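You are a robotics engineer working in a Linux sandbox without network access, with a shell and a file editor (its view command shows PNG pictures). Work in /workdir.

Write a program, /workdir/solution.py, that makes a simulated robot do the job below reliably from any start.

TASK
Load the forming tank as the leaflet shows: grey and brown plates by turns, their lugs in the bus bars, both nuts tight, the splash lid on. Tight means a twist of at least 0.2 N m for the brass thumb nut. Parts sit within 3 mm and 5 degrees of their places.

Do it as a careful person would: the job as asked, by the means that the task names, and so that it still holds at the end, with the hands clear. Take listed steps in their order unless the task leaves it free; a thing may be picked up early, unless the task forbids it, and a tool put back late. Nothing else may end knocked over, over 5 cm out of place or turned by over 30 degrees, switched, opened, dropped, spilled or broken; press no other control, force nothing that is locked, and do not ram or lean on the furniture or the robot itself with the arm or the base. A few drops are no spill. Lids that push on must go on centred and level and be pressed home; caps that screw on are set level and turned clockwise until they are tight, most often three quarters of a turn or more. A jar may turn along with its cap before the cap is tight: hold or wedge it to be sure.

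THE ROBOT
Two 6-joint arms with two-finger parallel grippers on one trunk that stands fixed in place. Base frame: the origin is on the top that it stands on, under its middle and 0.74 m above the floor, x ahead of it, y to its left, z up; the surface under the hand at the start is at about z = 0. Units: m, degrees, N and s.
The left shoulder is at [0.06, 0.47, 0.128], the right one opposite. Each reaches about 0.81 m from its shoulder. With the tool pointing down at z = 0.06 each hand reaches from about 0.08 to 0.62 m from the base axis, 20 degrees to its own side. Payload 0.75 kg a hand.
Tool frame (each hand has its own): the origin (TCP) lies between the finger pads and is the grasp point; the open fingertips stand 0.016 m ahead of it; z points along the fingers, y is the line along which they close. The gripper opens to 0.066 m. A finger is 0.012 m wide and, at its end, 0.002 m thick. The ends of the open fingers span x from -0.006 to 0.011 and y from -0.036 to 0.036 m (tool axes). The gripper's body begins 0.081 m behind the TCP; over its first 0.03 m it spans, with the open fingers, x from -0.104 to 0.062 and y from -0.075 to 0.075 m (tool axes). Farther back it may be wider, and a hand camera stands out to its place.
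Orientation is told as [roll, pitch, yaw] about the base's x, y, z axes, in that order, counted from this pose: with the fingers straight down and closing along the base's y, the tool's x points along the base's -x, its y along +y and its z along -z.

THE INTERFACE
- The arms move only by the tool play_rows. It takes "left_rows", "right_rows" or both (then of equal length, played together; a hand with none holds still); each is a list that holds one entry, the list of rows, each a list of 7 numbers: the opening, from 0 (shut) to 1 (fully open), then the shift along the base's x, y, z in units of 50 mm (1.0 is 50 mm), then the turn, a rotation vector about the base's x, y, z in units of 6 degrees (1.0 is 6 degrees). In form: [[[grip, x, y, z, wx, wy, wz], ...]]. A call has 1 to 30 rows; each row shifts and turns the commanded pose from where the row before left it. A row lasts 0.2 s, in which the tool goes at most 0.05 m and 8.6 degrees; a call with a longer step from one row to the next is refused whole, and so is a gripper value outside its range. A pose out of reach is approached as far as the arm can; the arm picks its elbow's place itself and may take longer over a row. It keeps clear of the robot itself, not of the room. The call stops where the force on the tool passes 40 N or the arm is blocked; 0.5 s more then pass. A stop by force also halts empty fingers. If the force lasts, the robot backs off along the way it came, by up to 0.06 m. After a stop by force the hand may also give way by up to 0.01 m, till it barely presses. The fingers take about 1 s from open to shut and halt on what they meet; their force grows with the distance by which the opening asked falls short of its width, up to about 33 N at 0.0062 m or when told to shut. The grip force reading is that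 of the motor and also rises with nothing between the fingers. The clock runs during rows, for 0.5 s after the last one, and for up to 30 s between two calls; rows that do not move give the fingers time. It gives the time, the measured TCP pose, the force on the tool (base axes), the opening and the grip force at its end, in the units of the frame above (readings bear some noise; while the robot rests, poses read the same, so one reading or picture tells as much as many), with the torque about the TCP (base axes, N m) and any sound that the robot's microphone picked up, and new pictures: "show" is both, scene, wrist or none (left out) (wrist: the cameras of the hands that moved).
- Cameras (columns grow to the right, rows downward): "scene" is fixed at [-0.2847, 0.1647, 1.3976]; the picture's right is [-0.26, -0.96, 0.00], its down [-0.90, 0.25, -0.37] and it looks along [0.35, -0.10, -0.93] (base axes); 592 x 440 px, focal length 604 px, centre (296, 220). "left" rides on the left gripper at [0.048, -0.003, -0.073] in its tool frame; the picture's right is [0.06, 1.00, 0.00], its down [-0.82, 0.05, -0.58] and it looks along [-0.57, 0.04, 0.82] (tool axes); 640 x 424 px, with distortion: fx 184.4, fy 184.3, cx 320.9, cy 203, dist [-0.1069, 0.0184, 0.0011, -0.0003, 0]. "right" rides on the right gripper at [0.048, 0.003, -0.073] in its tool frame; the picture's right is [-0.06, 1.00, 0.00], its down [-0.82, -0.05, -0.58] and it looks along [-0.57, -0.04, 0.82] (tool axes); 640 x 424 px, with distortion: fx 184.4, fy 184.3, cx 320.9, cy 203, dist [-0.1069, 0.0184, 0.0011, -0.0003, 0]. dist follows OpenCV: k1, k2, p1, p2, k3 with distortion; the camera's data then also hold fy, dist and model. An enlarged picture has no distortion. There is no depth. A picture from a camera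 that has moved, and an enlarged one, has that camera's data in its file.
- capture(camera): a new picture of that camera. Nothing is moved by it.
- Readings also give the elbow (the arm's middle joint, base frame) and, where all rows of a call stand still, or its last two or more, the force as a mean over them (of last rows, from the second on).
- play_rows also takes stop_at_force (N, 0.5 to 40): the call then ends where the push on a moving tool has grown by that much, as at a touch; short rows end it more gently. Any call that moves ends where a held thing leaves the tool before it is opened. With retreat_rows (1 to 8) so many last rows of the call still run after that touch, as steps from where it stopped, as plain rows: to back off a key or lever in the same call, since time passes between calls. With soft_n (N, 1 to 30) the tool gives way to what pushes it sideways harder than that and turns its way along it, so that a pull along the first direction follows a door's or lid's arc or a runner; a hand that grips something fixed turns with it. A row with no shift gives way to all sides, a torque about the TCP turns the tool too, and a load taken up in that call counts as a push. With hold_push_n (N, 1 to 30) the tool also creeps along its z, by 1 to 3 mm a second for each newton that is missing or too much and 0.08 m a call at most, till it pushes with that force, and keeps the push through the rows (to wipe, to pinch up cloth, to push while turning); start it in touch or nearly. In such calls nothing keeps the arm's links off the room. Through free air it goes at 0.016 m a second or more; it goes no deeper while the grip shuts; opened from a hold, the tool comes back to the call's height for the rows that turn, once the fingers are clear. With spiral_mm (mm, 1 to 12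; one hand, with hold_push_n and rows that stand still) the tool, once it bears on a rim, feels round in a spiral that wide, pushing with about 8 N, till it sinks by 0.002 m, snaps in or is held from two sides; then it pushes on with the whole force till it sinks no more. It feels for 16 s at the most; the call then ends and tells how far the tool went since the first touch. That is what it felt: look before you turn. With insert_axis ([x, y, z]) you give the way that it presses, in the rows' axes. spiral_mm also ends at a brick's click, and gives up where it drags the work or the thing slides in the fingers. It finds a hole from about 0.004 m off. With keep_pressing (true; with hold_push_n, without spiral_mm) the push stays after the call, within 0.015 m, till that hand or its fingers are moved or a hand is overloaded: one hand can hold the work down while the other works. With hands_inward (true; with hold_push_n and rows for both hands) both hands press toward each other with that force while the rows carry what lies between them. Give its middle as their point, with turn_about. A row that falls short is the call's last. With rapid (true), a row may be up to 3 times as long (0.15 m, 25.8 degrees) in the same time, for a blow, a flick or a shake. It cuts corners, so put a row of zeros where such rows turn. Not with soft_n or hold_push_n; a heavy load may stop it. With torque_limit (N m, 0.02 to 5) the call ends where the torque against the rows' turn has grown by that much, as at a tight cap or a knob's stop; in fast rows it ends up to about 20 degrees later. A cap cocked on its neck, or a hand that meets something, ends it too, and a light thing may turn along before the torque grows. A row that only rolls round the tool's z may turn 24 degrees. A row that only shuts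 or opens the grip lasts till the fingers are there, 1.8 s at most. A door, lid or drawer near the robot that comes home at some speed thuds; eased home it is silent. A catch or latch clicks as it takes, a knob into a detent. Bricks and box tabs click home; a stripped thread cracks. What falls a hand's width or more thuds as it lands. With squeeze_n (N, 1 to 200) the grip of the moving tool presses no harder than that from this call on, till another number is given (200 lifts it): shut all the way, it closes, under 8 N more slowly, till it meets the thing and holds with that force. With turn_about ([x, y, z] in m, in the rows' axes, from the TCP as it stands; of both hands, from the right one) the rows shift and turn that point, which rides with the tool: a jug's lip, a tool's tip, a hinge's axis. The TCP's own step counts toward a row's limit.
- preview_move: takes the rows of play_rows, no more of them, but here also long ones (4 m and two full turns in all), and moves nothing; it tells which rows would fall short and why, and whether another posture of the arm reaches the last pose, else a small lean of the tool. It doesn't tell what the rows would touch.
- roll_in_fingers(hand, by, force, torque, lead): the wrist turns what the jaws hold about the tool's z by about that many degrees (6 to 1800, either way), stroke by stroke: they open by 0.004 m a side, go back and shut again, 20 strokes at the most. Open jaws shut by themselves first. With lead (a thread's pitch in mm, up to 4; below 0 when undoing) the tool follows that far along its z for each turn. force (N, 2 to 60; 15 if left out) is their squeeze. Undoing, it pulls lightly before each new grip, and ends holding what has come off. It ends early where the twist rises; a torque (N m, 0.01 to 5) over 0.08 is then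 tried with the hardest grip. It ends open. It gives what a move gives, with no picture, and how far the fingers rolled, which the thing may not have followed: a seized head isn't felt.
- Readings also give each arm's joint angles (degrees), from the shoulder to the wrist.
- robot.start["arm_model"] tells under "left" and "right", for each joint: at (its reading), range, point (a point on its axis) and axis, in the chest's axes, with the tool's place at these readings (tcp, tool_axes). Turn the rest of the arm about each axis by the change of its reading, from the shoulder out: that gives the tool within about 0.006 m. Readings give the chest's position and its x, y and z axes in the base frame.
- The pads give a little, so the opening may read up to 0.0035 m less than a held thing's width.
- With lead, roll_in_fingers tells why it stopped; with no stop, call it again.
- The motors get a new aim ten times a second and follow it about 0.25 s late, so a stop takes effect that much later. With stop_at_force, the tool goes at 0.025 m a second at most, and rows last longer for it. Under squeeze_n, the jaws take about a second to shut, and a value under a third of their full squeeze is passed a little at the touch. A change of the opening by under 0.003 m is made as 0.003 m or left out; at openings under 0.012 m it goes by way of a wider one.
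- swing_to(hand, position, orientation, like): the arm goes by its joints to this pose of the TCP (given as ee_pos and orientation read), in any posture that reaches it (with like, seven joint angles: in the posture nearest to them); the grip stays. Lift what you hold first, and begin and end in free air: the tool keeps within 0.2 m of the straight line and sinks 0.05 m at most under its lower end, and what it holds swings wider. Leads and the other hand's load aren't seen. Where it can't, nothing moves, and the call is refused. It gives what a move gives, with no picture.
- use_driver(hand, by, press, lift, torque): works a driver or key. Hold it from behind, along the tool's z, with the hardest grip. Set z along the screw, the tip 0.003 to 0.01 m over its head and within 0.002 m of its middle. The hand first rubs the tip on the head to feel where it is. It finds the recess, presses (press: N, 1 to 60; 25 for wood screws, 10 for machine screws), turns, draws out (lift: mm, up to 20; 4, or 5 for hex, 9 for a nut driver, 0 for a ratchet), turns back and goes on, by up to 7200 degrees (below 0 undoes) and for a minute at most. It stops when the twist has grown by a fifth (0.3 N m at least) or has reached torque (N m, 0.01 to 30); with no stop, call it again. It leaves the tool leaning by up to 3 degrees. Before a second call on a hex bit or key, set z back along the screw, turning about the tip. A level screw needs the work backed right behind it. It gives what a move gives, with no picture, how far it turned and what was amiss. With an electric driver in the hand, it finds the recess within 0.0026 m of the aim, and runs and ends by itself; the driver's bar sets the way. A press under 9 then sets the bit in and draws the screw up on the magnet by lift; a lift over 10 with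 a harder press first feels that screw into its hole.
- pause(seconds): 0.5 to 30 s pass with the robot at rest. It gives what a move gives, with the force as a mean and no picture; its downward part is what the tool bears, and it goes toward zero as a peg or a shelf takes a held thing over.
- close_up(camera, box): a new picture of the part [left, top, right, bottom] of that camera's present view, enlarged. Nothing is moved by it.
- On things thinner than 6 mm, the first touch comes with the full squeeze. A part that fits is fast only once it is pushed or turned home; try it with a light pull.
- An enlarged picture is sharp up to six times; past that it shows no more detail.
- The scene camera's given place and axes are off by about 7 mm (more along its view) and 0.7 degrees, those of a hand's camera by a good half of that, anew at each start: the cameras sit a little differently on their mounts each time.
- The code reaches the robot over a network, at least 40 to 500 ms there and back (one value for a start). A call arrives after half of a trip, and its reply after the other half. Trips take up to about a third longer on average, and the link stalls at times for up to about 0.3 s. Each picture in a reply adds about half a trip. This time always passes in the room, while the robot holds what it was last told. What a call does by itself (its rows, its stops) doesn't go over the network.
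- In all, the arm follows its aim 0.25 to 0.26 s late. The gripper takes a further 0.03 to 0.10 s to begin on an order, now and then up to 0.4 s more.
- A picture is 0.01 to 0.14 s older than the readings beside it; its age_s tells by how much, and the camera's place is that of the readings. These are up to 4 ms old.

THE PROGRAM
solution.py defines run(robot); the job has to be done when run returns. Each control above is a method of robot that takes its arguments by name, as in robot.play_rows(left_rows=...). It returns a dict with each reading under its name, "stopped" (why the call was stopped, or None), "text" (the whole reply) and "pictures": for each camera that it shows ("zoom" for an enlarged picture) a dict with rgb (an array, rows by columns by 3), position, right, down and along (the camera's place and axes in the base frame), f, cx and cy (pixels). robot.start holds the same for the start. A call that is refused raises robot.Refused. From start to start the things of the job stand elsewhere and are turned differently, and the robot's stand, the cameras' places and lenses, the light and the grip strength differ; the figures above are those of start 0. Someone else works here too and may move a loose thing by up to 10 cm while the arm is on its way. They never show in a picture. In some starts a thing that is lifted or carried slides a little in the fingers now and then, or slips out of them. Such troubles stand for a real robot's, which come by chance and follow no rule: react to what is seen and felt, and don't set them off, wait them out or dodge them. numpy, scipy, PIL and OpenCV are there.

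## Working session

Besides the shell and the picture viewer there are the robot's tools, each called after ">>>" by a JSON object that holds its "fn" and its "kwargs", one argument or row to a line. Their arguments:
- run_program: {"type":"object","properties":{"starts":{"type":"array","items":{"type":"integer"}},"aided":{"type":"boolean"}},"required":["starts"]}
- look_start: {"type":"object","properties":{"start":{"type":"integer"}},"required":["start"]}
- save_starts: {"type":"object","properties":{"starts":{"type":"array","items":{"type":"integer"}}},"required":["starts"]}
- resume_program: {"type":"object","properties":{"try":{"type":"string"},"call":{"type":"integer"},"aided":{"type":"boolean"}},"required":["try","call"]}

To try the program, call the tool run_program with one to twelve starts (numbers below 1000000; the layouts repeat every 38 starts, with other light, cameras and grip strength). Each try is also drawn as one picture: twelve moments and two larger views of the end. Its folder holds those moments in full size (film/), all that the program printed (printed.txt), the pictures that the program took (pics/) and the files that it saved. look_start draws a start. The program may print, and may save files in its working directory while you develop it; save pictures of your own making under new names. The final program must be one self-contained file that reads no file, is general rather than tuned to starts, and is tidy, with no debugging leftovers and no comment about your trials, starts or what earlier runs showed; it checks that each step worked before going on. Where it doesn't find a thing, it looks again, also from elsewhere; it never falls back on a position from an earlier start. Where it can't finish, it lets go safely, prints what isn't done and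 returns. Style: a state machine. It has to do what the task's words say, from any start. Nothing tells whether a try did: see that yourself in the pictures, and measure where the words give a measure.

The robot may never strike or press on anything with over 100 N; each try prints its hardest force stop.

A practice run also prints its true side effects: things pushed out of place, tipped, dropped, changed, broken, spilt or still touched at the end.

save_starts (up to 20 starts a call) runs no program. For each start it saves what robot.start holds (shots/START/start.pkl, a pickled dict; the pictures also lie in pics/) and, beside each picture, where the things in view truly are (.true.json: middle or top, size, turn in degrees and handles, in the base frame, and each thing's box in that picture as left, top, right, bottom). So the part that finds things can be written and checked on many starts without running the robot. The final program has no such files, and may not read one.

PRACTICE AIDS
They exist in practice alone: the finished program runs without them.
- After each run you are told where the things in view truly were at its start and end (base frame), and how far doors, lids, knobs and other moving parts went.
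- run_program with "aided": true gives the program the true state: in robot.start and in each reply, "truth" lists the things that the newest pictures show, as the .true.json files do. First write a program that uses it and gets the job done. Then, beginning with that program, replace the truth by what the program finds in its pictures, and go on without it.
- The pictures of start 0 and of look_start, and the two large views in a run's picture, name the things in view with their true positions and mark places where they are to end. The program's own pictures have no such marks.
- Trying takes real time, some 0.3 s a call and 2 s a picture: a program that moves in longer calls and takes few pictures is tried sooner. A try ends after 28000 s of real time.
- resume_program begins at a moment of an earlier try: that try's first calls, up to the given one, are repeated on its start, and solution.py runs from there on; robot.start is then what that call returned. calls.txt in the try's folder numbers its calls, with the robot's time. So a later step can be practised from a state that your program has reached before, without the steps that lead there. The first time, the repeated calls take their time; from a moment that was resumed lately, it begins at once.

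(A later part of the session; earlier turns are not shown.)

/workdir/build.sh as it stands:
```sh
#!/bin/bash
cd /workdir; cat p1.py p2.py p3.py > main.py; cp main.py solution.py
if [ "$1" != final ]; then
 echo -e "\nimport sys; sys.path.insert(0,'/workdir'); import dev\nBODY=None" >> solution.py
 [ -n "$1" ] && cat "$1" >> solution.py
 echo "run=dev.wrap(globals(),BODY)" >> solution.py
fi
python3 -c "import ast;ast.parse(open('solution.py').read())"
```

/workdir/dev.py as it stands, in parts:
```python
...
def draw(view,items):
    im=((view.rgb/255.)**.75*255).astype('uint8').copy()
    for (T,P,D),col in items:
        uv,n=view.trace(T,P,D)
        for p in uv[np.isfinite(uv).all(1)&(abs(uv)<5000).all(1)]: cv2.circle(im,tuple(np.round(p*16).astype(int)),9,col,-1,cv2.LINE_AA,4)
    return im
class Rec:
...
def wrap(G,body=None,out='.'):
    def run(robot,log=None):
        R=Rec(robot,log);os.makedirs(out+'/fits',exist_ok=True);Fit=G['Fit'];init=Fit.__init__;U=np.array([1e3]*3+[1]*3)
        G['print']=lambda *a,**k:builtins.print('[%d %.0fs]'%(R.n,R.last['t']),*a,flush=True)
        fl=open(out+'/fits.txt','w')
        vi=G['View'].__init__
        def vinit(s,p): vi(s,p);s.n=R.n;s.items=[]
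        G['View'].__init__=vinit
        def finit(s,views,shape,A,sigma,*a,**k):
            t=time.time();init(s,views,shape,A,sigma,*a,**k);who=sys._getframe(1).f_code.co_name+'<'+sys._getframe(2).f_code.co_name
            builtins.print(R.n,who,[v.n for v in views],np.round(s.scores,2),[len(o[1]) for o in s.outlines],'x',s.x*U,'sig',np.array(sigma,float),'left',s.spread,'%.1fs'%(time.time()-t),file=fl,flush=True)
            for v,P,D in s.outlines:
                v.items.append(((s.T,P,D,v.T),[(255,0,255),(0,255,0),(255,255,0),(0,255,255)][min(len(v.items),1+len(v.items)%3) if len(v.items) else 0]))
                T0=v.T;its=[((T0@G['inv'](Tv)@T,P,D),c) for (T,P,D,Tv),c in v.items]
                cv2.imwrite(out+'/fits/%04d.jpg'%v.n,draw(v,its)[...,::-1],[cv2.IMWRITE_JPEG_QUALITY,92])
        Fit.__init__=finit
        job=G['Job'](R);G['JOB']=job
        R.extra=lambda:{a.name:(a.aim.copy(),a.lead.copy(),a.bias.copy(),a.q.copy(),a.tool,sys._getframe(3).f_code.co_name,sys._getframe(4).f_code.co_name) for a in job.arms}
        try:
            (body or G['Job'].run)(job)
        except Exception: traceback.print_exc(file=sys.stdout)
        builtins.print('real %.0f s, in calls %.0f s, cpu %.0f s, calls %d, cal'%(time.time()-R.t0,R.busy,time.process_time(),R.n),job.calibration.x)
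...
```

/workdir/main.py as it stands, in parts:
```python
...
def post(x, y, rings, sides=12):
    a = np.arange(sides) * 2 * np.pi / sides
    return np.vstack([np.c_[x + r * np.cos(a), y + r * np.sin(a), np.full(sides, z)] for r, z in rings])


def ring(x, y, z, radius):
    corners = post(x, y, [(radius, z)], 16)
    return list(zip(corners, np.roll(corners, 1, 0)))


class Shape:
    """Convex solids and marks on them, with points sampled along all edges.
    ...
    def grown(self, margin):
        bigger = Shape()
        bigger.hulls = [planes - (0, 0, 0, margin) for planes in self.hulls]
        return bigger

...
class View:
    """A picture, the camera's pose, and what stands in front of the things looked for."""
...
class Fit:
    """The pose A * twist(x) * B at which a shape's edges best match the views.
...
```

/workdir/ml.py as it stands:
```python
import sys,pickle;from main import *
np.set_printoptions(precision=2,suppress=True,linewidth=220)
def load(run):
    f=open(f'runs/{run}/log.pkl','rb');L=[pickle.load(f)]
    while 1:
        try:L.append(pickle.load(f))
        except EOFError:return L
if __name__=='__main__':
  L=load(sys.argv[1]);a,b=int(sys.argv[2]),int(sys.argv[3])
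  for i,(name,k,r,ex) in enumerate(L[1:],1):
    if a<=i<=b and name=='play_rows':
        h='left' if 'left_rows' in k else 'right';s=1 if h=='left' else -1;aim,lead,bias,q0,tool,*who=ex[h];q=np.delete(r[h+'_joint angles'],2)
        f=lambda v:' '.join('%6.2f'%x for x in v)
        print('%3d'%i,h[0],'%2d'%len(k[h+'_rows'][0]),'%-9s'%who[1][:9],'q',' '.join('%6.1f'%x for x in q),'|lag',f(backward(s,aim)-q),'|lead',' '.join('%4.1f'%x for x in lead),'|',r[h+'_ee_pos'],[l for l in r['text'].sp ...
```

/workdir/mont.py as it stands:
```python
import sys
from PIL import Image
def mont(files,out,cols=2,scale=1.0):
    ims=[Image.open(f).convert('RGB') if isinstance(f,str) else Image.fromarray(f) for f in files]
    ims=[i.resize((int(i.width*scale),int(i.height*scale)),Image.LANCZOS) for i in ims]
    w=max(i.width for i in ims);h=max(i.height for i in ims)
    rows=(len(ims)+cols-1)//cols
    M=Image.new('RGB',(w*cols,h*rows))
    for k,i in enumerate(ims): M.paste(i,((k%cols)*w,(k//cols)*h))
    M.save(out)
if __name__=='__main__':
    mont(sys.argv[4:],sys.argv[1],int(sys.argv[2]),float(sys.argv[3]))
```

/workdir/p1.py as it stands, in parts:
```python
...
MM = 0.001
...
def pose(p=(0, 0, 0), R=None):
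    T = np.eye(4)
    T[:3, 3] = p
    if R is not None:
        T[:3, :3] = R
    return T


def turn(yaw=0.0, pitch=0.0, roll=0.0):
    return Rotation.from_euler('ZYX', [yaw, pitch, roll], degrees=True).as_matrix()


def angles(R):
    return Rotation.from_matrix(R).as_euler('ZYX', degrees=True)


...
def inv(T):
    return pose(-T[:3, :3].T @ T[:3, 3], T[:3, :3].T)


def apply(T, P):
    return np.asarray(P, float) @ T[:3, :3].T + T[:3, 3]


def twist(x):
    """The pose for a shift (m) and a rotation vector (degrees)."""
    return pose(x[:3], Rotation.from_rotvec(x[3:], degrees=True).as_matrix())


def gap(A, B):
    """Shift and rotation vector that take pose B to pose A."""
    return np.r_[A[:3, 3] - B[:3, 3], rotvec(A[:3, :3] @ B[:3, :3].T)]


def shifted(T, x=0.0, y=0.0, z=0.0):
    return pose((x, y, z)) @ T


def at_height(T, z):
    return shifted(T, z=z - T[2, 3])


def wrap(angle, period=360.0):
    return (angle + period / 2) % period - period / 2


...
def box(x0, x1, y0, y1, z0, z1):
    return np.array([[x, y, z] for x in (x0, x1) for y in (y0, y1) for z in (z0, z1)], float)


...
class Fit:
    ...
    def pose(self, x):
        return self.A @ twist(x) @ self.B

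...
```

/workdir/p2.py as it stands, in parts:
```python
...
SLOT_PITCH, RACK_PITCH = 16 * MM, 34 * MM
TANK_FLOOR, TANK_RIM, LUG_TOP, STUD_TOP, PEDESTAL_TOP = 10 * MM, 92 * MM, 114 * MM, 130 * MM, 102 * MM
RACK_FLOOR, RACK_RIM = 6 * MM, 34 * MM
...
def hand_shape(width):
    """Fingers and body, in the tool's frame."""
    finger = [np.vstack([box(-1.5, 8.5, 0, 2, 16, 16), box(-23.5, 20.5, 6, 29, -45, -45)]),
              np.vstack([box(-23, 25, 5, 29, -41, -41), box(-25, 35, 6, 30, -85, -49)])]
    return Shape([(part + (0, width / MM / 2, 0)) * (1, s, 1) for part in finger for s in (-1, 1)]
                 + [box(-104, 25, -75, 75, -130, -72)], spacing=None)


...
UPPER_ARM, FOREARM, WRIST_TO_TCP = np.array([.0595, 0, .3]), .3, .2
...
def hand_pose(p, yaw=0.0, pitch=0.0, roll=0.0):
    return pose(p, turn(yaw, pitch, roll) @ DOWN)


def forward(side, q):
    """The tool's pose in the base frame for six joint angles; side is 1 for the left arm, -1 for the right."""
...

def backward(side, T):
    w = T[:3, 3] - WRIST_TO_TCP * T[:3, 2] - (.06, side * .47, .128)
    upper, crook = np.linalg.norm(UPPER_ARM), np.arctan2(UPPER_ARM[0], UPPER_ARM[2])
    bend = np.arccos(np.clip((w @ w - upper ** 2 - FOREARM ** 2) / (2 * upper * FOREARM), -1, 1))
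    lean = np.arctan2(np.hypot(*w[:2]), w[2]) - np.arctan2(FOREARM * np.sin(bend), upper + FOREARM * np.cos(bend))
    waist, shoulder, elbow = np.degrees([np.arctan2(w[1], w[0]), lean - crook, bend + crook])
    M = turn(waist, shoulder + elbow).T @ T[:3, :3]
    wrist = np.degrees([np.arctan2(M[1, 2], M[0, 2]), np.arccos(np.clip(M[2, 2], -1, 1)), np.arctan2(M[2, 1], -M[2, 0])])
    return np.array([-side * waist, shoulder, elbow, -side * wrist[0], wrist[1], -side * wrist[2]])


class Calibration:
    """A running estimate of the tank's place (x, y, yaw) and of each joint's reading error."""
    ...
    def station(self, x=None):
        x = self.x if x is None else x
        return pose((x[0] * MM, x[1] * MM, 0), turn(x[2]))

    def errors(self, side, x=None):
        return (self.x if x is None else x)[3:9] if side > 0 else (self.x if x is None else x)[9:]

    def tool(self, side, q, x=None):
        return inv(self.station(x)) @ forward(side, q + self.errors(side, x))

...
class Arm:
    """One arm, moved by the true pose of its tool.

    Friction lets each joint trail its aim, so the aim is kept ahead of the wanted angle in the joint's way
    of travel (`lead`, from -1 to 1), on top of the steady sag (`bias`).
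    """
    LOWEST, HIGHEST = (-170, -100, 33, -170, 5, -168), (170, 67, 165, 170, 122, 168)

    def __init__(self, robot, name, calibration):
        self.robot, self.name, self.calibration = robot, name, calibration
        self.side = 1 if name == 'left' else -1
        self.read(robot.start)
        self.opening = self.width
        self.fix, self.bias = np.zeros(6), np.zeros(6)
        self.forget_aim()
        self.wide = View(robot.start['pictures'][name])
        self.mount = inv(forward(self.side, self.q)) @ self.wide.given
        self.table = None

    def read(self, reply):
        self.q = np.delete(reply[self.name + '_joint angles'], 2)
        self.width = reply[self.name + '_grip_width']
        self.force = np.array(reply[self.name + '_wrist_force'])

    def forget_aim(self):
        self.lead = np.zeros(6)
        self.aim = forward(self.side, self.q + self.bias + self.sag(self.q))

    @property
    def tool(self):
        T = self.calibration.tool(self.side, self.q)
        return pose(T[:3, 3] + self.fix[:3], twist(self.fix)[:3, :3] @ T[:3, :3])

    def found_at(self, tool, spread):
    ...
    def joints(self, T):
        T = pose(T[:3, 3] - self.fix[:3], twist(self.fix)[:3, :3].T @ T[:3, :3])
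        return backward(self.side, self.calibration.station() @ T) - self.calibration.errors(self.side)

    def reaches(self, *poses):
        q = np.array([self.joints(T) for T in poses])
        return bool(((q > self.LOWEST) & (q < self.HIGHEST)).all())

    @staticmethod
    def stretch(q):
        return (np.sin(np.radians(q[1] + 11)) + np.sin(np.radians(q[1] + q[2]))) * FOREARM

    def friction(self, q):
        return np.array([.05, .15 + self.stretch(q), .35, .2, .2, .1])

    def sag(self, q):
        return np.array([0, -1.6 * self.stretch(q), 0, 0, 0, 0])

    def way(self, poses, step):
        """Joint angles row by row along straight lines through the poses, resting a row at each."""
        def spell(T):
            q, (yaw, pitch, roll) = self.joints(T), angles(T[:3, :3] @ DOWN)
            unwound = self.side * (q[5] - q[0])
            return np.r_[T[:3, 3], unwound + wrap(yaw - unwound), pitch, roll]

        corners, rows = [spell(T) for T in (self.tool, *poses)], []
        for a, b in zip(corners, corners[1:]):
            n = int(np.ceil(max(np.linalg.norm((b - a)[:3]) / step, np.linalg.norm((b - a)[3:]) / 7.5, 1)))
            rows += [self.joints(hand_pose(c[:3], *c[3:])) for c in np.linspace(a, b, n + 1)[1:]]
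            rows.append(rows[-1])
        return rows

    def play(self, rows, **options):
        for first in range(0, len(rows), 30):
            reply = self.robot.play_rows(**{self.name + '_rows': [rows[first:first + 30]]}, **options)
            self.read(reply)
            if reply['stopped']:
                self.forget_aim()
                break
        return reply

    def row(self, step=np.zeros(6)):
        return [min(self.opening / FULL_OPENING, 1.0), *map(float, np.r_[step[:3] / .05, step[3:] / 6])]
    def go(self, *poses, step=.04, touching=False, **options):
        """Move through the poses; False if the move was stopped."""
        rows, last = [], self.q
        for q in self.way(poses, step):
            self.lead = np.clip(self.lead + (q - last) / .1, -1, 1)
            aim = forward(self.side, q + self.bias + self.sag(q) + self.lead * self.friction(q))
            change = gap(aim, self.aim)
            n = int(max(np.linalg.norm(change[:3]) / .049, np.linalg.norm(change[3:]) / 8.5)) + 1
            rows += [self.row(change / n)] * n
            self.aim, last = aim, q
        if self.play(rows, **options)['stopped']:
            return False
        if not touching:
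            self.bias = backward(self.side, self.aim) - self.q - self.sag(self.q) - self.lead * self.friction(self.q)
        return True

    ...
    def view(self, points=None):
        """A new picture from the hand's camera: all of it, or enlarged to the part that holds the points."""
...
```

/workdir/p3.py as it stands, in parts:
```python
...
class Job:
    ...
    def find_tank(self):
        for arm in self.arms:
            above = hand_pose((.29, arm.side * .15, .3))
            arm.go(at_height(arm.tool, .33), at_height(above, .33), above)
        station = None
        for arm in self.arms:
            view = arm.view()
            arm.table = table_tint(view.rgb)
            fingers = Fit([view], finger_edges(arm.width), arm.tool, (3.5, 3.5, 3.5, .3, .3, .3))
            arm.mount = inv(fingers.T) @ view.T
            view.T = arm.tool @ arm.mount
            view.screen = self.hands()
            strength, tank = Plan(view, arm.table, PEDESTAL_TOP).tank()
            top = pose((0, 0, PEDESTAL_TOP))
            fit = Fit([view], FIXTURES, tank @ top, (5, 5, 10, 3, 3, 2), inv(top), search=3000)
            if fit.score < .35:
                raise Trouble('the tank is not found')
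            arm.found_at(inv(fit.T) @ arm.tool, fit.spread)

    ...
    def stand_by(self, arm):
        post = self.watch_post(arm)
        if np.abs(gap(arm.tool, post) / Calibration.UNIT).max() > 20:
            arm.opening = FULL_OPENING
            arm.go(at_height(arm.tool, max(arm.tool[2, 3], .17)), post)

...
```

```bash
cd /workdir && ls runs/010_start2/pics | grep png | tr '\n' ' ' | cut -c1-900; ls runs/007_start2/pics | grep png | tr '\n' ' '; cat > c4.py <<'E'
import json,numpy as np
for s in range(38):
    t=json.load(open(f'shots/{s}/pics/000_scene.true.json'))['things']
    P=[x['centre'] for x in t if 'positive' in x['name']];N=[x['centre'] for x in t if 'negative' in x['name']]
    g=lambda n:[(np.round(x['centre'][:2],3).tolist(),x['yaw']) for x in t if n in x['name']]
    print(s,'lid',g('lid'),'leaf',g('leaflet'),'px',P[0][0] if P else None)
E
python3 c4.py | head -40
```

```text
000_left.png 000_right.png 000_scene.png 004_left.png 005_right.png 007_zoom.png 010_zoom.png 014_zoom.png 022_zoom.png 023_zoom.png 029_zoom.png 030_zoom.png 036_zoom.png 037_zoom.png 043_zoom.png 044_zoom.png 052_zoom.png 062_zoom.png 063_zoom.png 068_zoom.png 069_zoom.png 078_zoom.png 088_zoom.png 089_zoom.png 091_zoom.png 092_zoom.png 098_zoom.png 099_zoom.png 105_zoom.png 106_zoom.png 114_zoom.png 123_zoom.png 124_zoom.png 129_zoom.png 130_zoom.png 134_zoom.png 135_zoom.png 144_zoom.png 154_zoom.png 155_zoom.png 160_zoom.png 161_zoom.png 167_zoom.png 168_zoom.png 173_zoom.png 174_zoom.png 181_zoom.png 189_zoom.png 190_zoom.png 195_zoom.png 196_zoom.png 204_zoom.png 215_zoom.png 216_zoom.png 221_zoom.png 222_zoom.png 229_zoom.png 239_zoom.png 240_zoom.png 245_zoom.png 246_zoom.png 249_zoom.png 250_zoom.png 
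000_left.png 000_right.png 000_scene.png 006_zoom.png 009_zoom.png 013_zoom.png 016_zoom.png 020_zoom.png 023_zoom.png 024_zoom.png 025_zoom.png 029_zoom.png 030_zoom.png 031_zoom.png 034_zoom.png 038_zoom.png 041_zoom.png 042_zoom.png 051_zoom.png 054_zoom.png 058_zoom.png 061_zoom.png 065_zoom.png 068_zoom.png 069_zoom.png 070_zoom.png 074_zoom.png 075_zoom.png 078_zoom.png 084_zoom.png 093_right.png 094_zoom.png 096_zoom.png 097_zoom.png 101_zoom.png 0 lid [([0.175, 0.064], -103.0)] leaf [([0.504, 0.09], -100.0)] px 0.305
1 lid [([0.195, -0.103], 86.0)] leaf [] px 0.305
2 lid [([0.135, 0.041], -88.0)] leaf [([0.474, -0.081], -86.0)] px 0.255
3 lid [([0.192, 0.096], -92.0)] leaf [([0.595, 0.048], -98.0)] px 0.305
4 lid [([0.145, -0.021], -101.0)] leaf [([0.508, 0.105], -95.0)] px 0.255
5 lid [([0.162, 0.01], 93.0)] leaf [([0.516, -0.017], -100.0)] px 0.305
6 lid [([0.117, -0.002], -96.0)] leaf [([0.533, -0.009], -102.0)] px 0.255
7 lid [([0.162, 0.05], -60.0)] leaf [([0.558, -0.069], -101.0)] px 0.305
8 lid [([0.181, 0.029], -114.0)] leaf [([0.53, -0.029], -101.0)] px 0.305
9 lid [([0.219, 0.119], -94.0)] leaf [([0.544, -0.032], -85.0)] px 0.305
10 lid [([0.108, -0.011], -81.0)] leaf [([0.421, -0.047], -104.0)] px 0.205
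11 lid [([0.194, 0.047], -89.0)] leaf [([0.616, 0.114], -91.0)] px 0.305
12 lid [([0.187, 0.03], -73.0)] leaf [([0.587, 0.071], -83.0)] px 0.305
13 lid [([0.111, 0.044], -103.0)] leaf [([0.506, 0.152], -83.0)] px 0.255
14 lid [([0.197, 0.132], -80.0)] leaf [([0.539, 0.043], -107.0)] px 0.305
15 lid [([0.151, -0.08], -89.0)] leaf [([0.497, 0.039], -104.0)] px 0.255
16 lid [([0.194, -0.027], -98.0)] leaf [] px 0.305
17 lid [([0.178, 0.086], -80.0)] leaf [([0.512, 0.017], -92.0)] px 0.305
18 lid [([0.162, 0.002], -86.0)] leaf [([0.522, -0.025], -100.0)] px 0.255
19 lid [([0.175, -0.038], -87.0)] leaf [([0.531, 0.077], -78.0)] px 0.305
20 lid [([0.17, -0.028], -106.0)] leaf [([0.593, 0.023], -94.0)] px 0.305
21 lid [([0.216, -0.034], -82.0)] leaf [([0.54, 0.08], -94.0)] px 0.305
22 lid [([0.163, -0.065], -88.0)] leaf [([0.495, -0.138], -102.0)] px 0.255
23 lid [([0.187, -0.036], -76.0)] leaf [([0.594, 0.119], -95.0)] px 0.305
24 lid [([0.179, 0.066], -108.0)] leaf [([0.524, 0.011], -89.0)] px 0.305
25 lid [([0.217, -0.08], -92.0)] leaf [([0.548, 0.049], -74.0)] px 0.305
26 lid [([0.2, -0.01], -82.0)] leaf [([0.548, -0.021], -73.0)] px 0.305
27 lid [([0.197, -0.022], -62.0)] leaf [([0.529, 0.141], -72.0)] px 0.305
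28 lid [([0.186, 0.096], -74.0)] leaf [([0.605, -0.008], -84.0)] px 0.305
29 lid [([0.171, 0.004], 98.0)] leaf [([0.584, 0.048], -102.0)] px 0.305
30 lid [([0.136, 0.008], -80.0)] leaf [([0.503, 0.026], -93.0)] px 0.255
31 lid [([0.213, 0.029], -87.0)] leaf [([0.598, 0.017], -92.0)] px 0.305
32 lid [([0.197, -0.075], -96.0)] leaf [([0.532, -0.091], -77.0)] px 0.305
33 lid [([0.211, 0.004], -88.0)] leaf [([0.522, 0.132], -98.0)] px 0.305
34 lid [([0.196, -0.088], -85.0)] leaf [([0.587, -0.165], -80.0)] px 0.305
35 lid [([0.199, 0.03], -85.0)] leaf [([0.556, -0.088], -83.0)] px 0.305
36 lid [([0.119, -0.017], -108.0)] leaf [([0.508, 0.028], -88.0)] px 0.255
37 lid [([0.202, -0.018], -83.0)] leaf [([0.584, 0.14], -80.0)] px 0.305
```

```bash
cd /workdir && python3 mont.py v/a.png 2 1 runs/010_start2/pics/{004_left,005_right}.png runs/010_start2/film/$(ls runs/010_start2/film | sed -n 9p) runs/010_start2/film/$(ls runs/010_start2/film | sed -n 12p); ls runs/010_start2/film
```

```text
00_0s.png
01_23s.png
02_41s.png
03_65s.png
04_82s.png
05_103s.png
06_121s.png
07_152s.png
08_182s.png
09_226s.png
10_268s.png
11_310s.png
```

View /workdir/v/a.png

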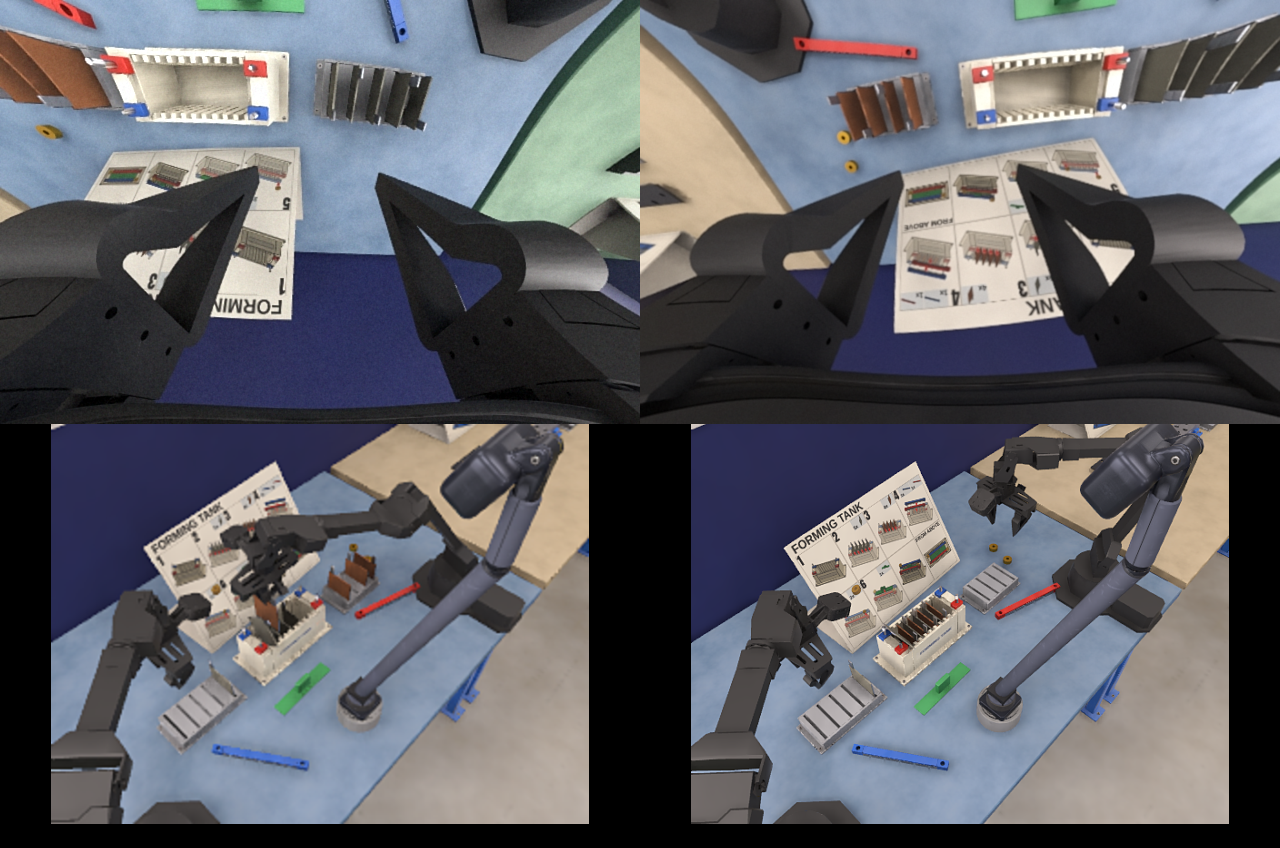

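```bash
cd /workdir && python3 - <<'E'
import re
s=open('p2.py').read()
s=s.replace("TANK_FLOOR, TANK_RIM, LUG_TOP, STUD_TOP, PEDESTAL_TOP = 10 * MM, 92 * MM, 114 * MM,","TANK_FLOOR, TANK_RIM, LUG_TOP, STUD_TOP, PEDESTAL_TOP = 8 * MM, 92 * MM, 112 * MM,")
s=s.replace('''def backward(side, T):
    w = T[:3, 3] - WRIST_TO_TCP * T[:3, 2] - (.06, side * .47, .128)
    upper, crook = np.linalg.norm(UPPER_ARM), np.arctan2(UPPER_ARM[0], UPPER_ARM[2])
    bend = np.arccos(np.clip((w @ w - upper ** 2 - FOREARM ** 2) / (2 * upper * FOREARM), -1, 1))
''','''def backward(side, T):
    """Joint angles for a pose; one that is too far away is met as nearly as a slightly bent elbow allows."""
    w = T[:3, 3] - WRIST_TO_TCP * T[:3, 2] - (.06, side * .47, .128)
    upper, crook = np.linalg.norm(UPPER_ARM), np.arctan2(UPPER_ARM[0], UPPER_ARM[2])
    bend = np.arccos(np.clip((w @ w - upper ** 2 - FOREARM ** 2) / (2 * upper * FOREARM), -1, .96))
''')
s=s.replace('''    of travel (`lead`, from -1 to 1), on top of the steady sag (`bias`).''','''    of travel (`lead`, from -1 to 1), on top of the steady sag.''')
s=s.replace('''        self.fix, self.bias = np.zeros(6), np.zeros(6)
        self.forget_aim()
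''','''        self.fix, self.lead = np.zeros(6), np.zeros(6)
        self.aim = self.aim_for(self.q)
''')
s=s.replace('''    def forget_aim(self):
        self.lead = np.zeros(6)
        self.aim = forward(self.side, self.q + self.bias + self.sag(self.q))

''','')
s=s.replace('''        T = self.calibration.tool(self.side, self.q)
        return pose(T[:3, 3] + self.fix[:3], twist(self.fix)[:3, :3] @ T[:3, :3])
''','''        return nudged(self.calibration.tool(self.side, self.q), self.fix)
''')
s=s.replace('''        T = pose(T[:3, 3] - self.fix[:3], twist(self.fix)[:3, :3].T @ T[:3, :3])
        return backward(self.side, self.calibration.station() @ T) - self.calibration.errors(self.side)
''','''        return backward(self.side, self.calibration.station() @ nudged(T, -self.fix)) - self.calibration.errors(self.side)
''')
a=s.index("    @staticmethod\n    def stretch");b=s.index("    def way(")
s=s[:a]+'''    def aim_for(self, q):
        upper, fore = np.sin(np.radians([q[1] + 11, q[1] + q[2]]))
        sag = np.array([0, -.9 * upper - .7 * fore, -.6 * fore, 0, 0, 0])
        friction = np.array([.07, .1 + .4 * (upper + fore), .45, .12, .2, .15])
        return forward(self.side, q + sag + self.lead * friction)

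'''+s[b:]
s=s.replace('''            if reply['stopped']:
                self.forget_aim()
                break
''','''            if reply['stopped']:
                self.aim, self.lead = forward(self.side, self.q), np.zeros(6)
                break
            if 'out of reach' in reply['text']:
                self.aim = self.aim_for(self.q)
''')
s=s.replace('''            aim = forward(self.side, q + self.bias + self.sag(q) + self.lead * self.friction(q))
''','''            aim = self.aim_for(np.minimum(q, (175, 69, 175, 175, 124, 175)))
''')
s=s.replace('''            self.bias = backward(self.side, self.aim) - self.q - self.sag(self.q) - self.lead * self.friction(self.q)
''','''            lag = gap(self.aim_for(self.q), self.aim)
            self.aim = nudged(self.aim, lag * (.6 if np.linalg.norm(lag[:3]) < 8 * MM else 1))
''')
open('p2.py','w').write(s)
s=open('p1.py').read()
s=s.replace('''def shifted(T''','''def nudged(T, x):
    """The pose that differs from T by the gap x."""
    return pose(T[:3, 3] + x[:3], twist(x)[:3, :3] @ T[:3, :3])


def shifted(T''')
open('p1.py','w').write(s)
s=open('p3.py').read()
s=s.replace("            arm.go(at_height(arm.tool, .33), at_height(above, .33), above)","            arm.go(at_height(arm.tool, .3), above)")
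open('p3.py','w').write(s)
s=open('dev.py').read()
s=s.replace("a.bias.copy()","None")
open('dev.py','w').write(s)
E
cat > b1.py <<'E'
def BODY(job):
    import pickle
    truth={}
    def grab():
        for t in job.robot.truth or []: truth[t['name']]=t
    grab();job.find_tank();grab()
    job.robot.capture(camera='scene');grab()
    out=[]
    def at(name):
        t=truth[name];return inv(job.calibration.station())@pose((*t['centre'][:2],0),turn(t['yaw']))
    def shot(arm,T,P,tag):
        if not arm.reaches(T): print('unreach',tag);return
        arm.go(at_height(arm.tool,max(.17,min(.22,arm.tool[2,3]))),at_height(T,max(.17,T[2,3])),T)
        v=arm.view(P);out.append((tag,v.n,v.T,job.robot.r.start and None))
    for arm in job.arms: job.stand_by(arm)
    T=at('blue bus bar');a=job.left;y=angles(T[:3,:3])[0]
    y=wrap(y+90,180)-90 if False else y
    B=box(-110,110,-15,15,0,20)*MM
    shot(a,hand_pose(apply(T,(0,0,.07)),wrap(y+90,180)-90),apply(T,B),'bar')
    shot(a,hand_pose(T[:3,3]+(.1,0,.05),180-20),apply(T,B),'bar')
    v=a.view(apply(T,box(-110,0,-15,15,0,20)*MM));out.append(('bar',v.n,v.T,0))
    v=a.view(apply(T,box(0,110,-15,15,0,20)*MM));out.append(('bar',v.n,v.T,0))
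    shot(a,hand_pose(T[:3,3]+(.13,0,.03),180-20,-25),apply(T,B),'bar')
    v=a.view(apply(T,box(-110,-30,-15,15,0,20)*MM));out.append(('bar',v.n,v.T,0))
    v=a.view(apply(T,box(-40,40,-15,15,0,20)*MM));out.append(('bar',v.n,v.T,0))
    T=at('splash lid');B=box(-85,85,-20,20,0,42)*MM
    shot(a,hand_pose(T[:3,3]+(0,.02,.14),-90),apply(T,B),'lid')
    shot(a,hand_pose(T[:3,3]+(.04,.14,.12),-110),apply(T,B),'lid')
    shot(a,hand_pose(T[:3,3]+(.1,.03,.17),-170),apply(T,B),'lid')
    job.stand_by(a)
    a=job.right;T=at('brass thumb nut');B=box(-20,20,-20,20,0,16)*MM
    shot(a,hand_pose(T[:3,3]+(0,0,.06),90),apply(T,B),'nut')
    shot(a,hand_pose(T[:3,3]+(0,-.07,.04),90,-25),apply(T,B),'nut')
    pickle.dump((out,{k:at(k) for k in truth}),open('views.pkl','wb'))
E
./build.sh b1.py; cat calib.py | head -60
```

```text
from c1 import *
def calib(fn,p,free,V,widths=(4,3,2,1.5,1,1,.8),spacing=3,psig=2.,dof=(1,1,1,1,1,1)):
    p=dict(p)
    for sig in widths:
        S=Shape(fn(p),spacing); P0=S.P.copy(); dP=[]
        for k in free:
            S.place(fn({**p,k:p[k]+.01})); dP.append((S.P-P0)/.01)
        S.place(fn(p)); rows=[];n=len(free);N=n+6*len(V)
        for v,(ps,T,bl) in enumerate(V):
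            for pic in ps:
                i,uv,nn=outline(pic,S,T,bl)
                if not len(i):continue
                at,w=peaks(pic,uv,nn,max(3,2.5*sig)); J=np.zeros((len(i),N))
                f=lambda T,P:((pic.project(apply(T,P))-uv)*nn).sum(1)
                for k in range(n): J[:,k]=f(T,P0[i]+dP[k][i]*.01)/.01
                for k in range(6): J[:,n+6*v+k]=dof[k]*f(T@twist(np.eye(6)[k]*1e-6),P0[i])/1e-6
                rows.append((J,at,w))
        J,at,w=[np.vstack(x) for x in zip(*rows)]; dx=np.zeros(N)
        pr=np.r_[np.ones(n)/psig**2,np.ones(N-n)/.02**2]
        for _ in range(10):
            e,W=assign(J@dx,at,w,sig); H=(J.T*W)@J+np.diag(pr); dx+=np.linalg.solve(H,(J.T*W)@e-pr*dx)
        for k in range(n): p[free[k]]+=dx[k]
        for v in range(len(V)): V[v]=(V[v][0],V[v][1]@twist(dx[n+6*v:n+6*v+6]),V[v][2])
    print('score',(w*np.exp(-.5*(at-(J@dx)[:,None])**2)).max(1).mean())
    print(', '.join('%s=%.2f'%(k,p[k]) for k in p))
    return p
if __name__=='__main__':
  V=pickle.load(open('tankviews.pkl','rb')); p={**TP,**RP,'dy':0}
  P=pics('007_start2'); S=Shape(station(p))
  for k,r in enumerate(('006_start8','006_start21','006_start26','006_start6')):
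    V[10+k]=(pics(r)[1:4],V[10+k][1],[])
  for i,j in ((0,2),(1,1),(2,0),(15,7),(16,6),(17,5)):
    q=P[i];T0=V[j][1]@inv(inv(V[j][0][0].T)@pose([.255,-.0245,0]))
    T,sc,x,cov=fit([q],S,np.eye(4),T0@inv(q.T)@pose([.255,-.0245,0]),[5,5,5,1.5,1.5,1.5],blk(q)); print(i,sc,x[:3]*1e3,np.degrees(x[3:])); V.append(([q],T,blk(q)))
  free=[k for k in p if k not in('yl',)]
  p=calib(station,p,free,V,widths=(6,5,4,4,3,3))
  p=calib(station,p,free,V)
  pickle.dump((p,V),open('st.pkl','wb')); S=Shape(station(p))
  mont([draw(V[v][0][k],[(S,V[v][1],V[v][2])],1.5) for v,k in ((2,2),(3,2),(10,1),(11,1),(14,0),(18,0))],'v/a.png',2,1)
```

>>> {"fn": "run_program", "kwargs": {
  "starts": [0],
  "aided": true
}}

```text
start 0: the program ran to its end; ended at 49 s after 28 calls; force stops 0; side effects: none; picture: runs/011_start0/film.png
truly, at the start (base frame, m): small negative plate middle [0.305, 0.356, 0.058], turned -90.0 degrees; small negative plate middle [0.305, 0.325, 0.058], turned 90.0 degrees; small negative plate middle [0.305, 0.288, 0.058], turned -90.0 degrees; small negative plate middle [0.305, 0.254, 0.058], turned 90.0 degrees; small negative plate middle [0.305, 0.223, 0.058], turned -90.0 degrees; small positive plate middle [0.305, -0.171, 0.058], turned -90.0 degrees; small positive plate middle [0.305, -0.202, 0.058], turned 90.0 degrees; small positive plate middle [0.305, -0.239, 0.058], turned -90.0 degrees; small positive plate middle [0.305, -0.273, 0.058], turned 90.0 degrees; red bus bar middle [0.141, -0.272, 0.008], turned 86.0 degrees; blue bus bar middle [0.059, 0.242, 0.008], turned 88.0 degrees; splash lid middle [0.175, 0.064, 0.02], turned -103.0 degrees; brass thumb nut middle [0.322, -0.344, 0.008], turned 21.0 degrees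; brass thumb nut middle [0.381, -0.378, 0.008], turned 169.0 degrees; tank leaflet middle [0.504, 0.09, 0.133], turned -100.0 degrees
truly, at the end (base frame, m): small negative plate middle [0.305, 0.356, 0.058], turned -90.0 degrees; small negative plate middle [0.305, 0.325, 0.058], turned 90.0 degrees; small negative plate middle [0.305, 0.288, 0.058], turned -90.0 degrees; small negative plate middle [0.305, 0.254, 0.058], turned 90.0 degrees; small negative plate middle [0.305, 0.222, 0.058], turned -90.0 degrees; small positive plate middle [0.305, -0.171, 0.058], turned -90.0 degrees; small positive plate middle [0.305, -0.202, 0.058], turned 90.0 degrees; small positive plate middle [0.305, -0.239, 0.058], turned -90.0 degrees; small positive plate middle [0.305, -0.273, 0.058], turned 90.0 degrees; red bus bar middle [0.141, -0.272, 0.008], turned 86.0 degrees; blue bus bar middle [0.059, 0.242, 0.008], turned 88.0 degrees; splash lid middle [0.175, 0.064, 0.02], turned -103.0 degrees; brass thumb nut middle [0.322, -0.344, 0.008], turned 21.0 degrees; brass thumb nut middle [0.381, -0.378, 0.008], turned 169.0 degrees; tank leaflet middle [0.504, 0.09, 0.133], turned -100.0 degrees
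real 69 s, in calls 67 s, cpu 3 s, calls 28, cal [304.71  22.26   1.53   0.41   0.05  -0.25   1.4    1.08   0.12   1.05   0.18  -0.29  -4.09  -0.11  -0.03]
```

```bash
cd /workdir && cat runs/011_start0/printed.txt | tail -5; python3 mont.py v/a.png 3 0.8 runs/011_start0/pics/*zoom.png
```

```text
real 69 s, in calls 67 s, cpu 3 s, calls 28, cal [304.71  22.26   1.53   0.41   0.05  -0.25   1.4    1.08   0.12   1.05   0.18  -0.29  -4.09  -0.11  -0.03]
```

View /workdir/v/a.png

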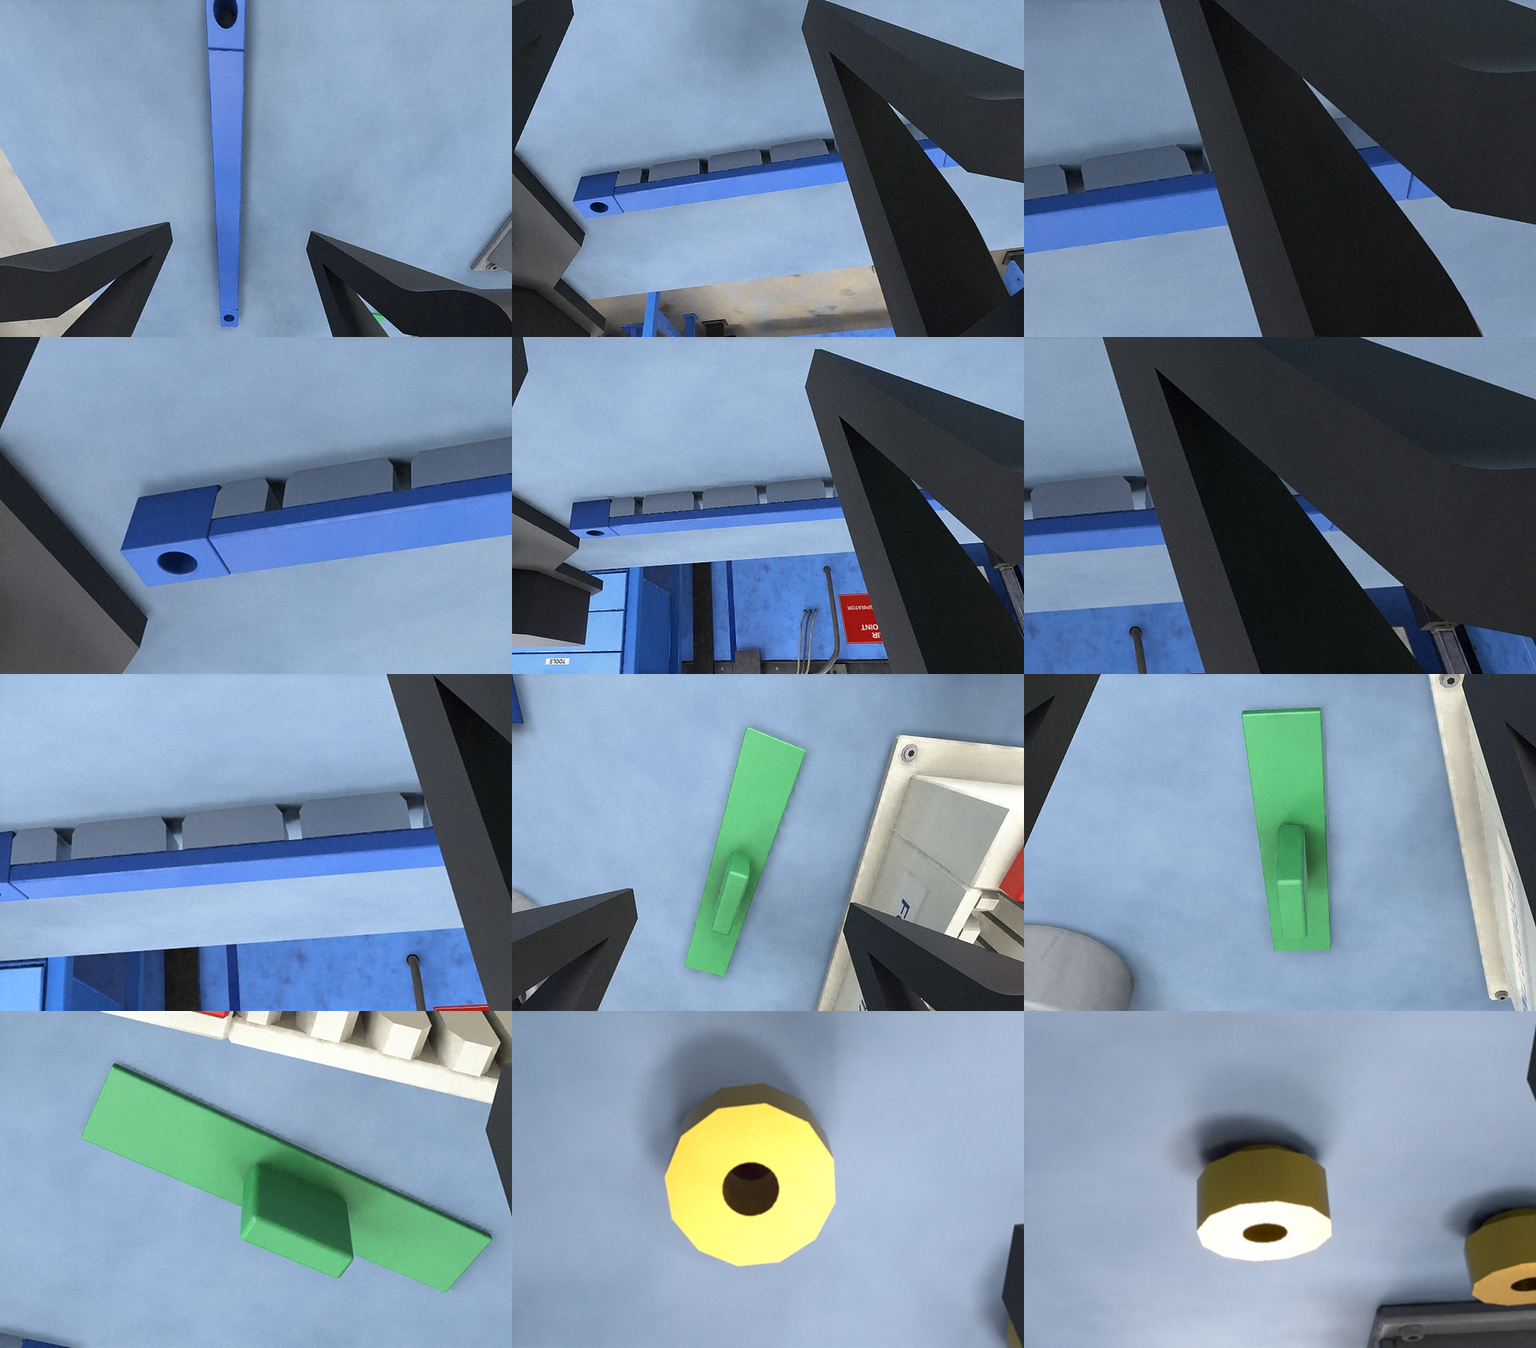

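```bash
cd /workdir && cat > cal2.py <<'E'
from ml import *
import dev,cv2,subprocess
def views(run):
    L=load(run);out,tr=pickle.load(open(f'runs/{run}/views.pkl','rb'));V={}
    for tag,n,T,_ in out:
        name,k,r,ex=L[n];p=dict(r['pictures']['zoom']);p['rgb']=cv2.imdecode(p['rgb'],1);v=View(p);v.T=T
        v.screen=hand_shape(.066).at(ex[k['camera']][4]).grown(.001);V.setdefault(tag,[]).append(v)
    return V,tr
def show(items,out='v/a.png',cols=3,scale=.8):
    fs=[]
    for i,(v,f) in enumerate(items):
        cv2.imwrite(f'/tmp/s{i}.png',dev.draw(v,[((f.T,P,D),(255,0,255)) for w,P,D in f.outlines if w is v])[...,::-1]);fs.append(f'/tmp/s{i}.png')
    subprocess.run(['python3','mont.py',out,str(cols),str(scale)]+fs)
def tune(fn,p,free,V,T,steps=(1,.5,.25,.12)):
    Ts=[Fit([v],fn(p),T,(6,6,6,2,2,3),search=3000).T for v in V]
    def total(p):
        S=fn(p);fs=[Fit([v],S,t,(2,2,2,1,1,1),search=0) for v,t in zip(V,Ts)];return np.mean([f.score for f in fs]),fs
    best,fs=total(p)
    for st in steps:
        for k in free:
            for d in (st,-st):
                hit=False
                while 1:
                    q={**p,k:p[k]+d};sc,g=total(q)
                    if sc<=best+1e-4:break
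                    p,best,fs,hit=q,sc,g,True
                if hit:break
        Ts=[f.T for f in fs];best,fs=total(p);print(st,round(best,3),{k:round(v,2) for k,v in p.items()},flush=True)
    for f in fs:print(round(f.score,2),gap(f.T,T)/Calibration.UNIT)
    return p,fs
def bar(p):
    e=p['e'];ys=[-e,*(y+d for y in range(-64,65,32) for d in (-p['g'],p['g'])),e];w=p['w']
    return Shape([box(-e,e,-p['sw'],p['sw'],p['s'],16),box(-103,-e,-8,8,0,16),box(e,103,-8,8,0,16)]+[box(a,b,-w,w,p['t'],p['s']) for a,b in zip(ys[::2],ys[1::2])],
      [(l,(0,0,1)) for x in(-p['h'],p['h']) for l in ring(x,0,16,p['r'])],spacing=2)
def lid(p):
    a,b,c=p['a'],p['b'],p['c']
    return Shape([box(-81,81,-16.5,16.5,0,p['t']),np.vstack([box(-a,a,-b,b,p['t'],p['H']-c),box(c-a,a-c,c-b,b-c,p['t'],p['H'])])],spacing=2)
def nut(p):
    return Shape([post(0,0,[(p['R'],p['z']),(p['R'],p['H'])],12),post(0,0,[(p['c'],0),(p['c'],p['z'])],16)],[(l,(0,0,1)) for l in ring(0,0,p['H'],p['r'])],spacing=1.2)
if __name__=='__main__':
    V,tr=views('011_start0');items=[]
    if sys.argv[1]=='bar': vs=[V['bar'][i] for i in (0,1,3,4,6)];p,fs=tune(bar,dict(e=79,g=2.5,w=8,sw=8,s=11,t=0,h=91,r=4.8),'e s g w sw t h r'.split(),vs,tr['blue bus bar']);items+=zip(vs,fs)
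    else:
        vs=V['lid'];p,fs=tune(lid,dict(a=23,b=6,c=1.,t=3,H=40),'a b t H'.split(),vs,tr['splash lid']);items+=zip(vs,fs)
        vs=V['nut'];p,fs=tune(nut,dict(R=13,z=3,H=15,c=9,r=4.3),'z c r'.split(),vs,tr['brass thumb nut']);items+=zip(vs,fs)
    show(items,'v/%s.png'%sys.argv[1],3,1)
E
(python3 cal2.py bar > /tmp/o1 2>&1 & python3 cal2.py lid > /tmp/o2 2>&1; wait); cat /tmp/o1 /tmp/o2
```

```text
1 0.793 {'e': 80, 'g': 2.5, 'w': 8, 'sw': 8, 's': 11, 't': 0, 'h': 91, 'r': 4.8}
0.5 0.803 {'e': 80.5, 'g': 2.5, 'w': 8, 'sw': 8, 's': 11, 't': 0.5, 'h': 91.5, 'r': 4.8}
0.25 0.825 {'e': 80.75, 'g': 2.25, 'w': 8, 'sw': 8, 's': 11, 't': 0.25, 'h': 91.5, 'r': 4.8}
0.12 0.828 {'e': 80.63, 'g': 2.25, 'w': 8, 'sw': 8, 's': 11, 't': 0.37, 'h': 91.26, 'r': 4.8}
0.88 [-8.89 -5.59 -1.06 -1.85  1.48  1.56]
0.84 [-7.34 -9.93  0.38 -0.81  0.77  1.58]
0.8 [-8.02 -9.82 -0.18 -0.55  0.5   1.34]
0.8 [ -7.14 -10.32  -1.89   0.26   0.66   1.37]
0.82 [ -6.59 -10.65  -1.27   0.23   0.6    1.34]
1 0.737 {'a': 20, 'b': 6, 'c': 1.0, 't': 3, 'H': 40}
0.5 0.793 {'a': 19.0, 'b': 6, 'c': 1.0, 't': 3, 'H': 38.0}
0.25 0.792 {'a': 19.0, 'b': 6, 'c': 1.0, 't': 3, 'H': 38.0}
0.12 0.795 {'a': 19.0, 'b': 6, 'c': 1.0, 't': 2.88, 'H': 38.0}
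0.82 [-9.25 -6.74  3.26  0.39 -0.24  1.05]
0.71 [-2.17 -4.37  2.83  3.45 -1.37  0.64]
0.85 [ -7.65 -11.49   1.85  -0.81  -1.31   1.03]
1 0.903 {'R': 13, 'z': 4, 'H': 15, 'c': 8, 'r': 4.3}
0.5 0.903 {'R': 13, 'z': 4, 'H': 15, 'c': 8, 'r': 4.3}
0.25 0.903 {'R': 13, 'z': 4, 'H': 15, 'c': 8, 'r': 4.3}
0.12 0.907 {'R': 13, 'z': 4, 'H': 15, 'c': 7.88, 'r': 4.3}
0.9 [ 0.65 -3.14 -0.08  1.58  0.64  1.34]
0.91 [ 1.5  -1.95  3.38  2.07 -0.66  1.36]
```

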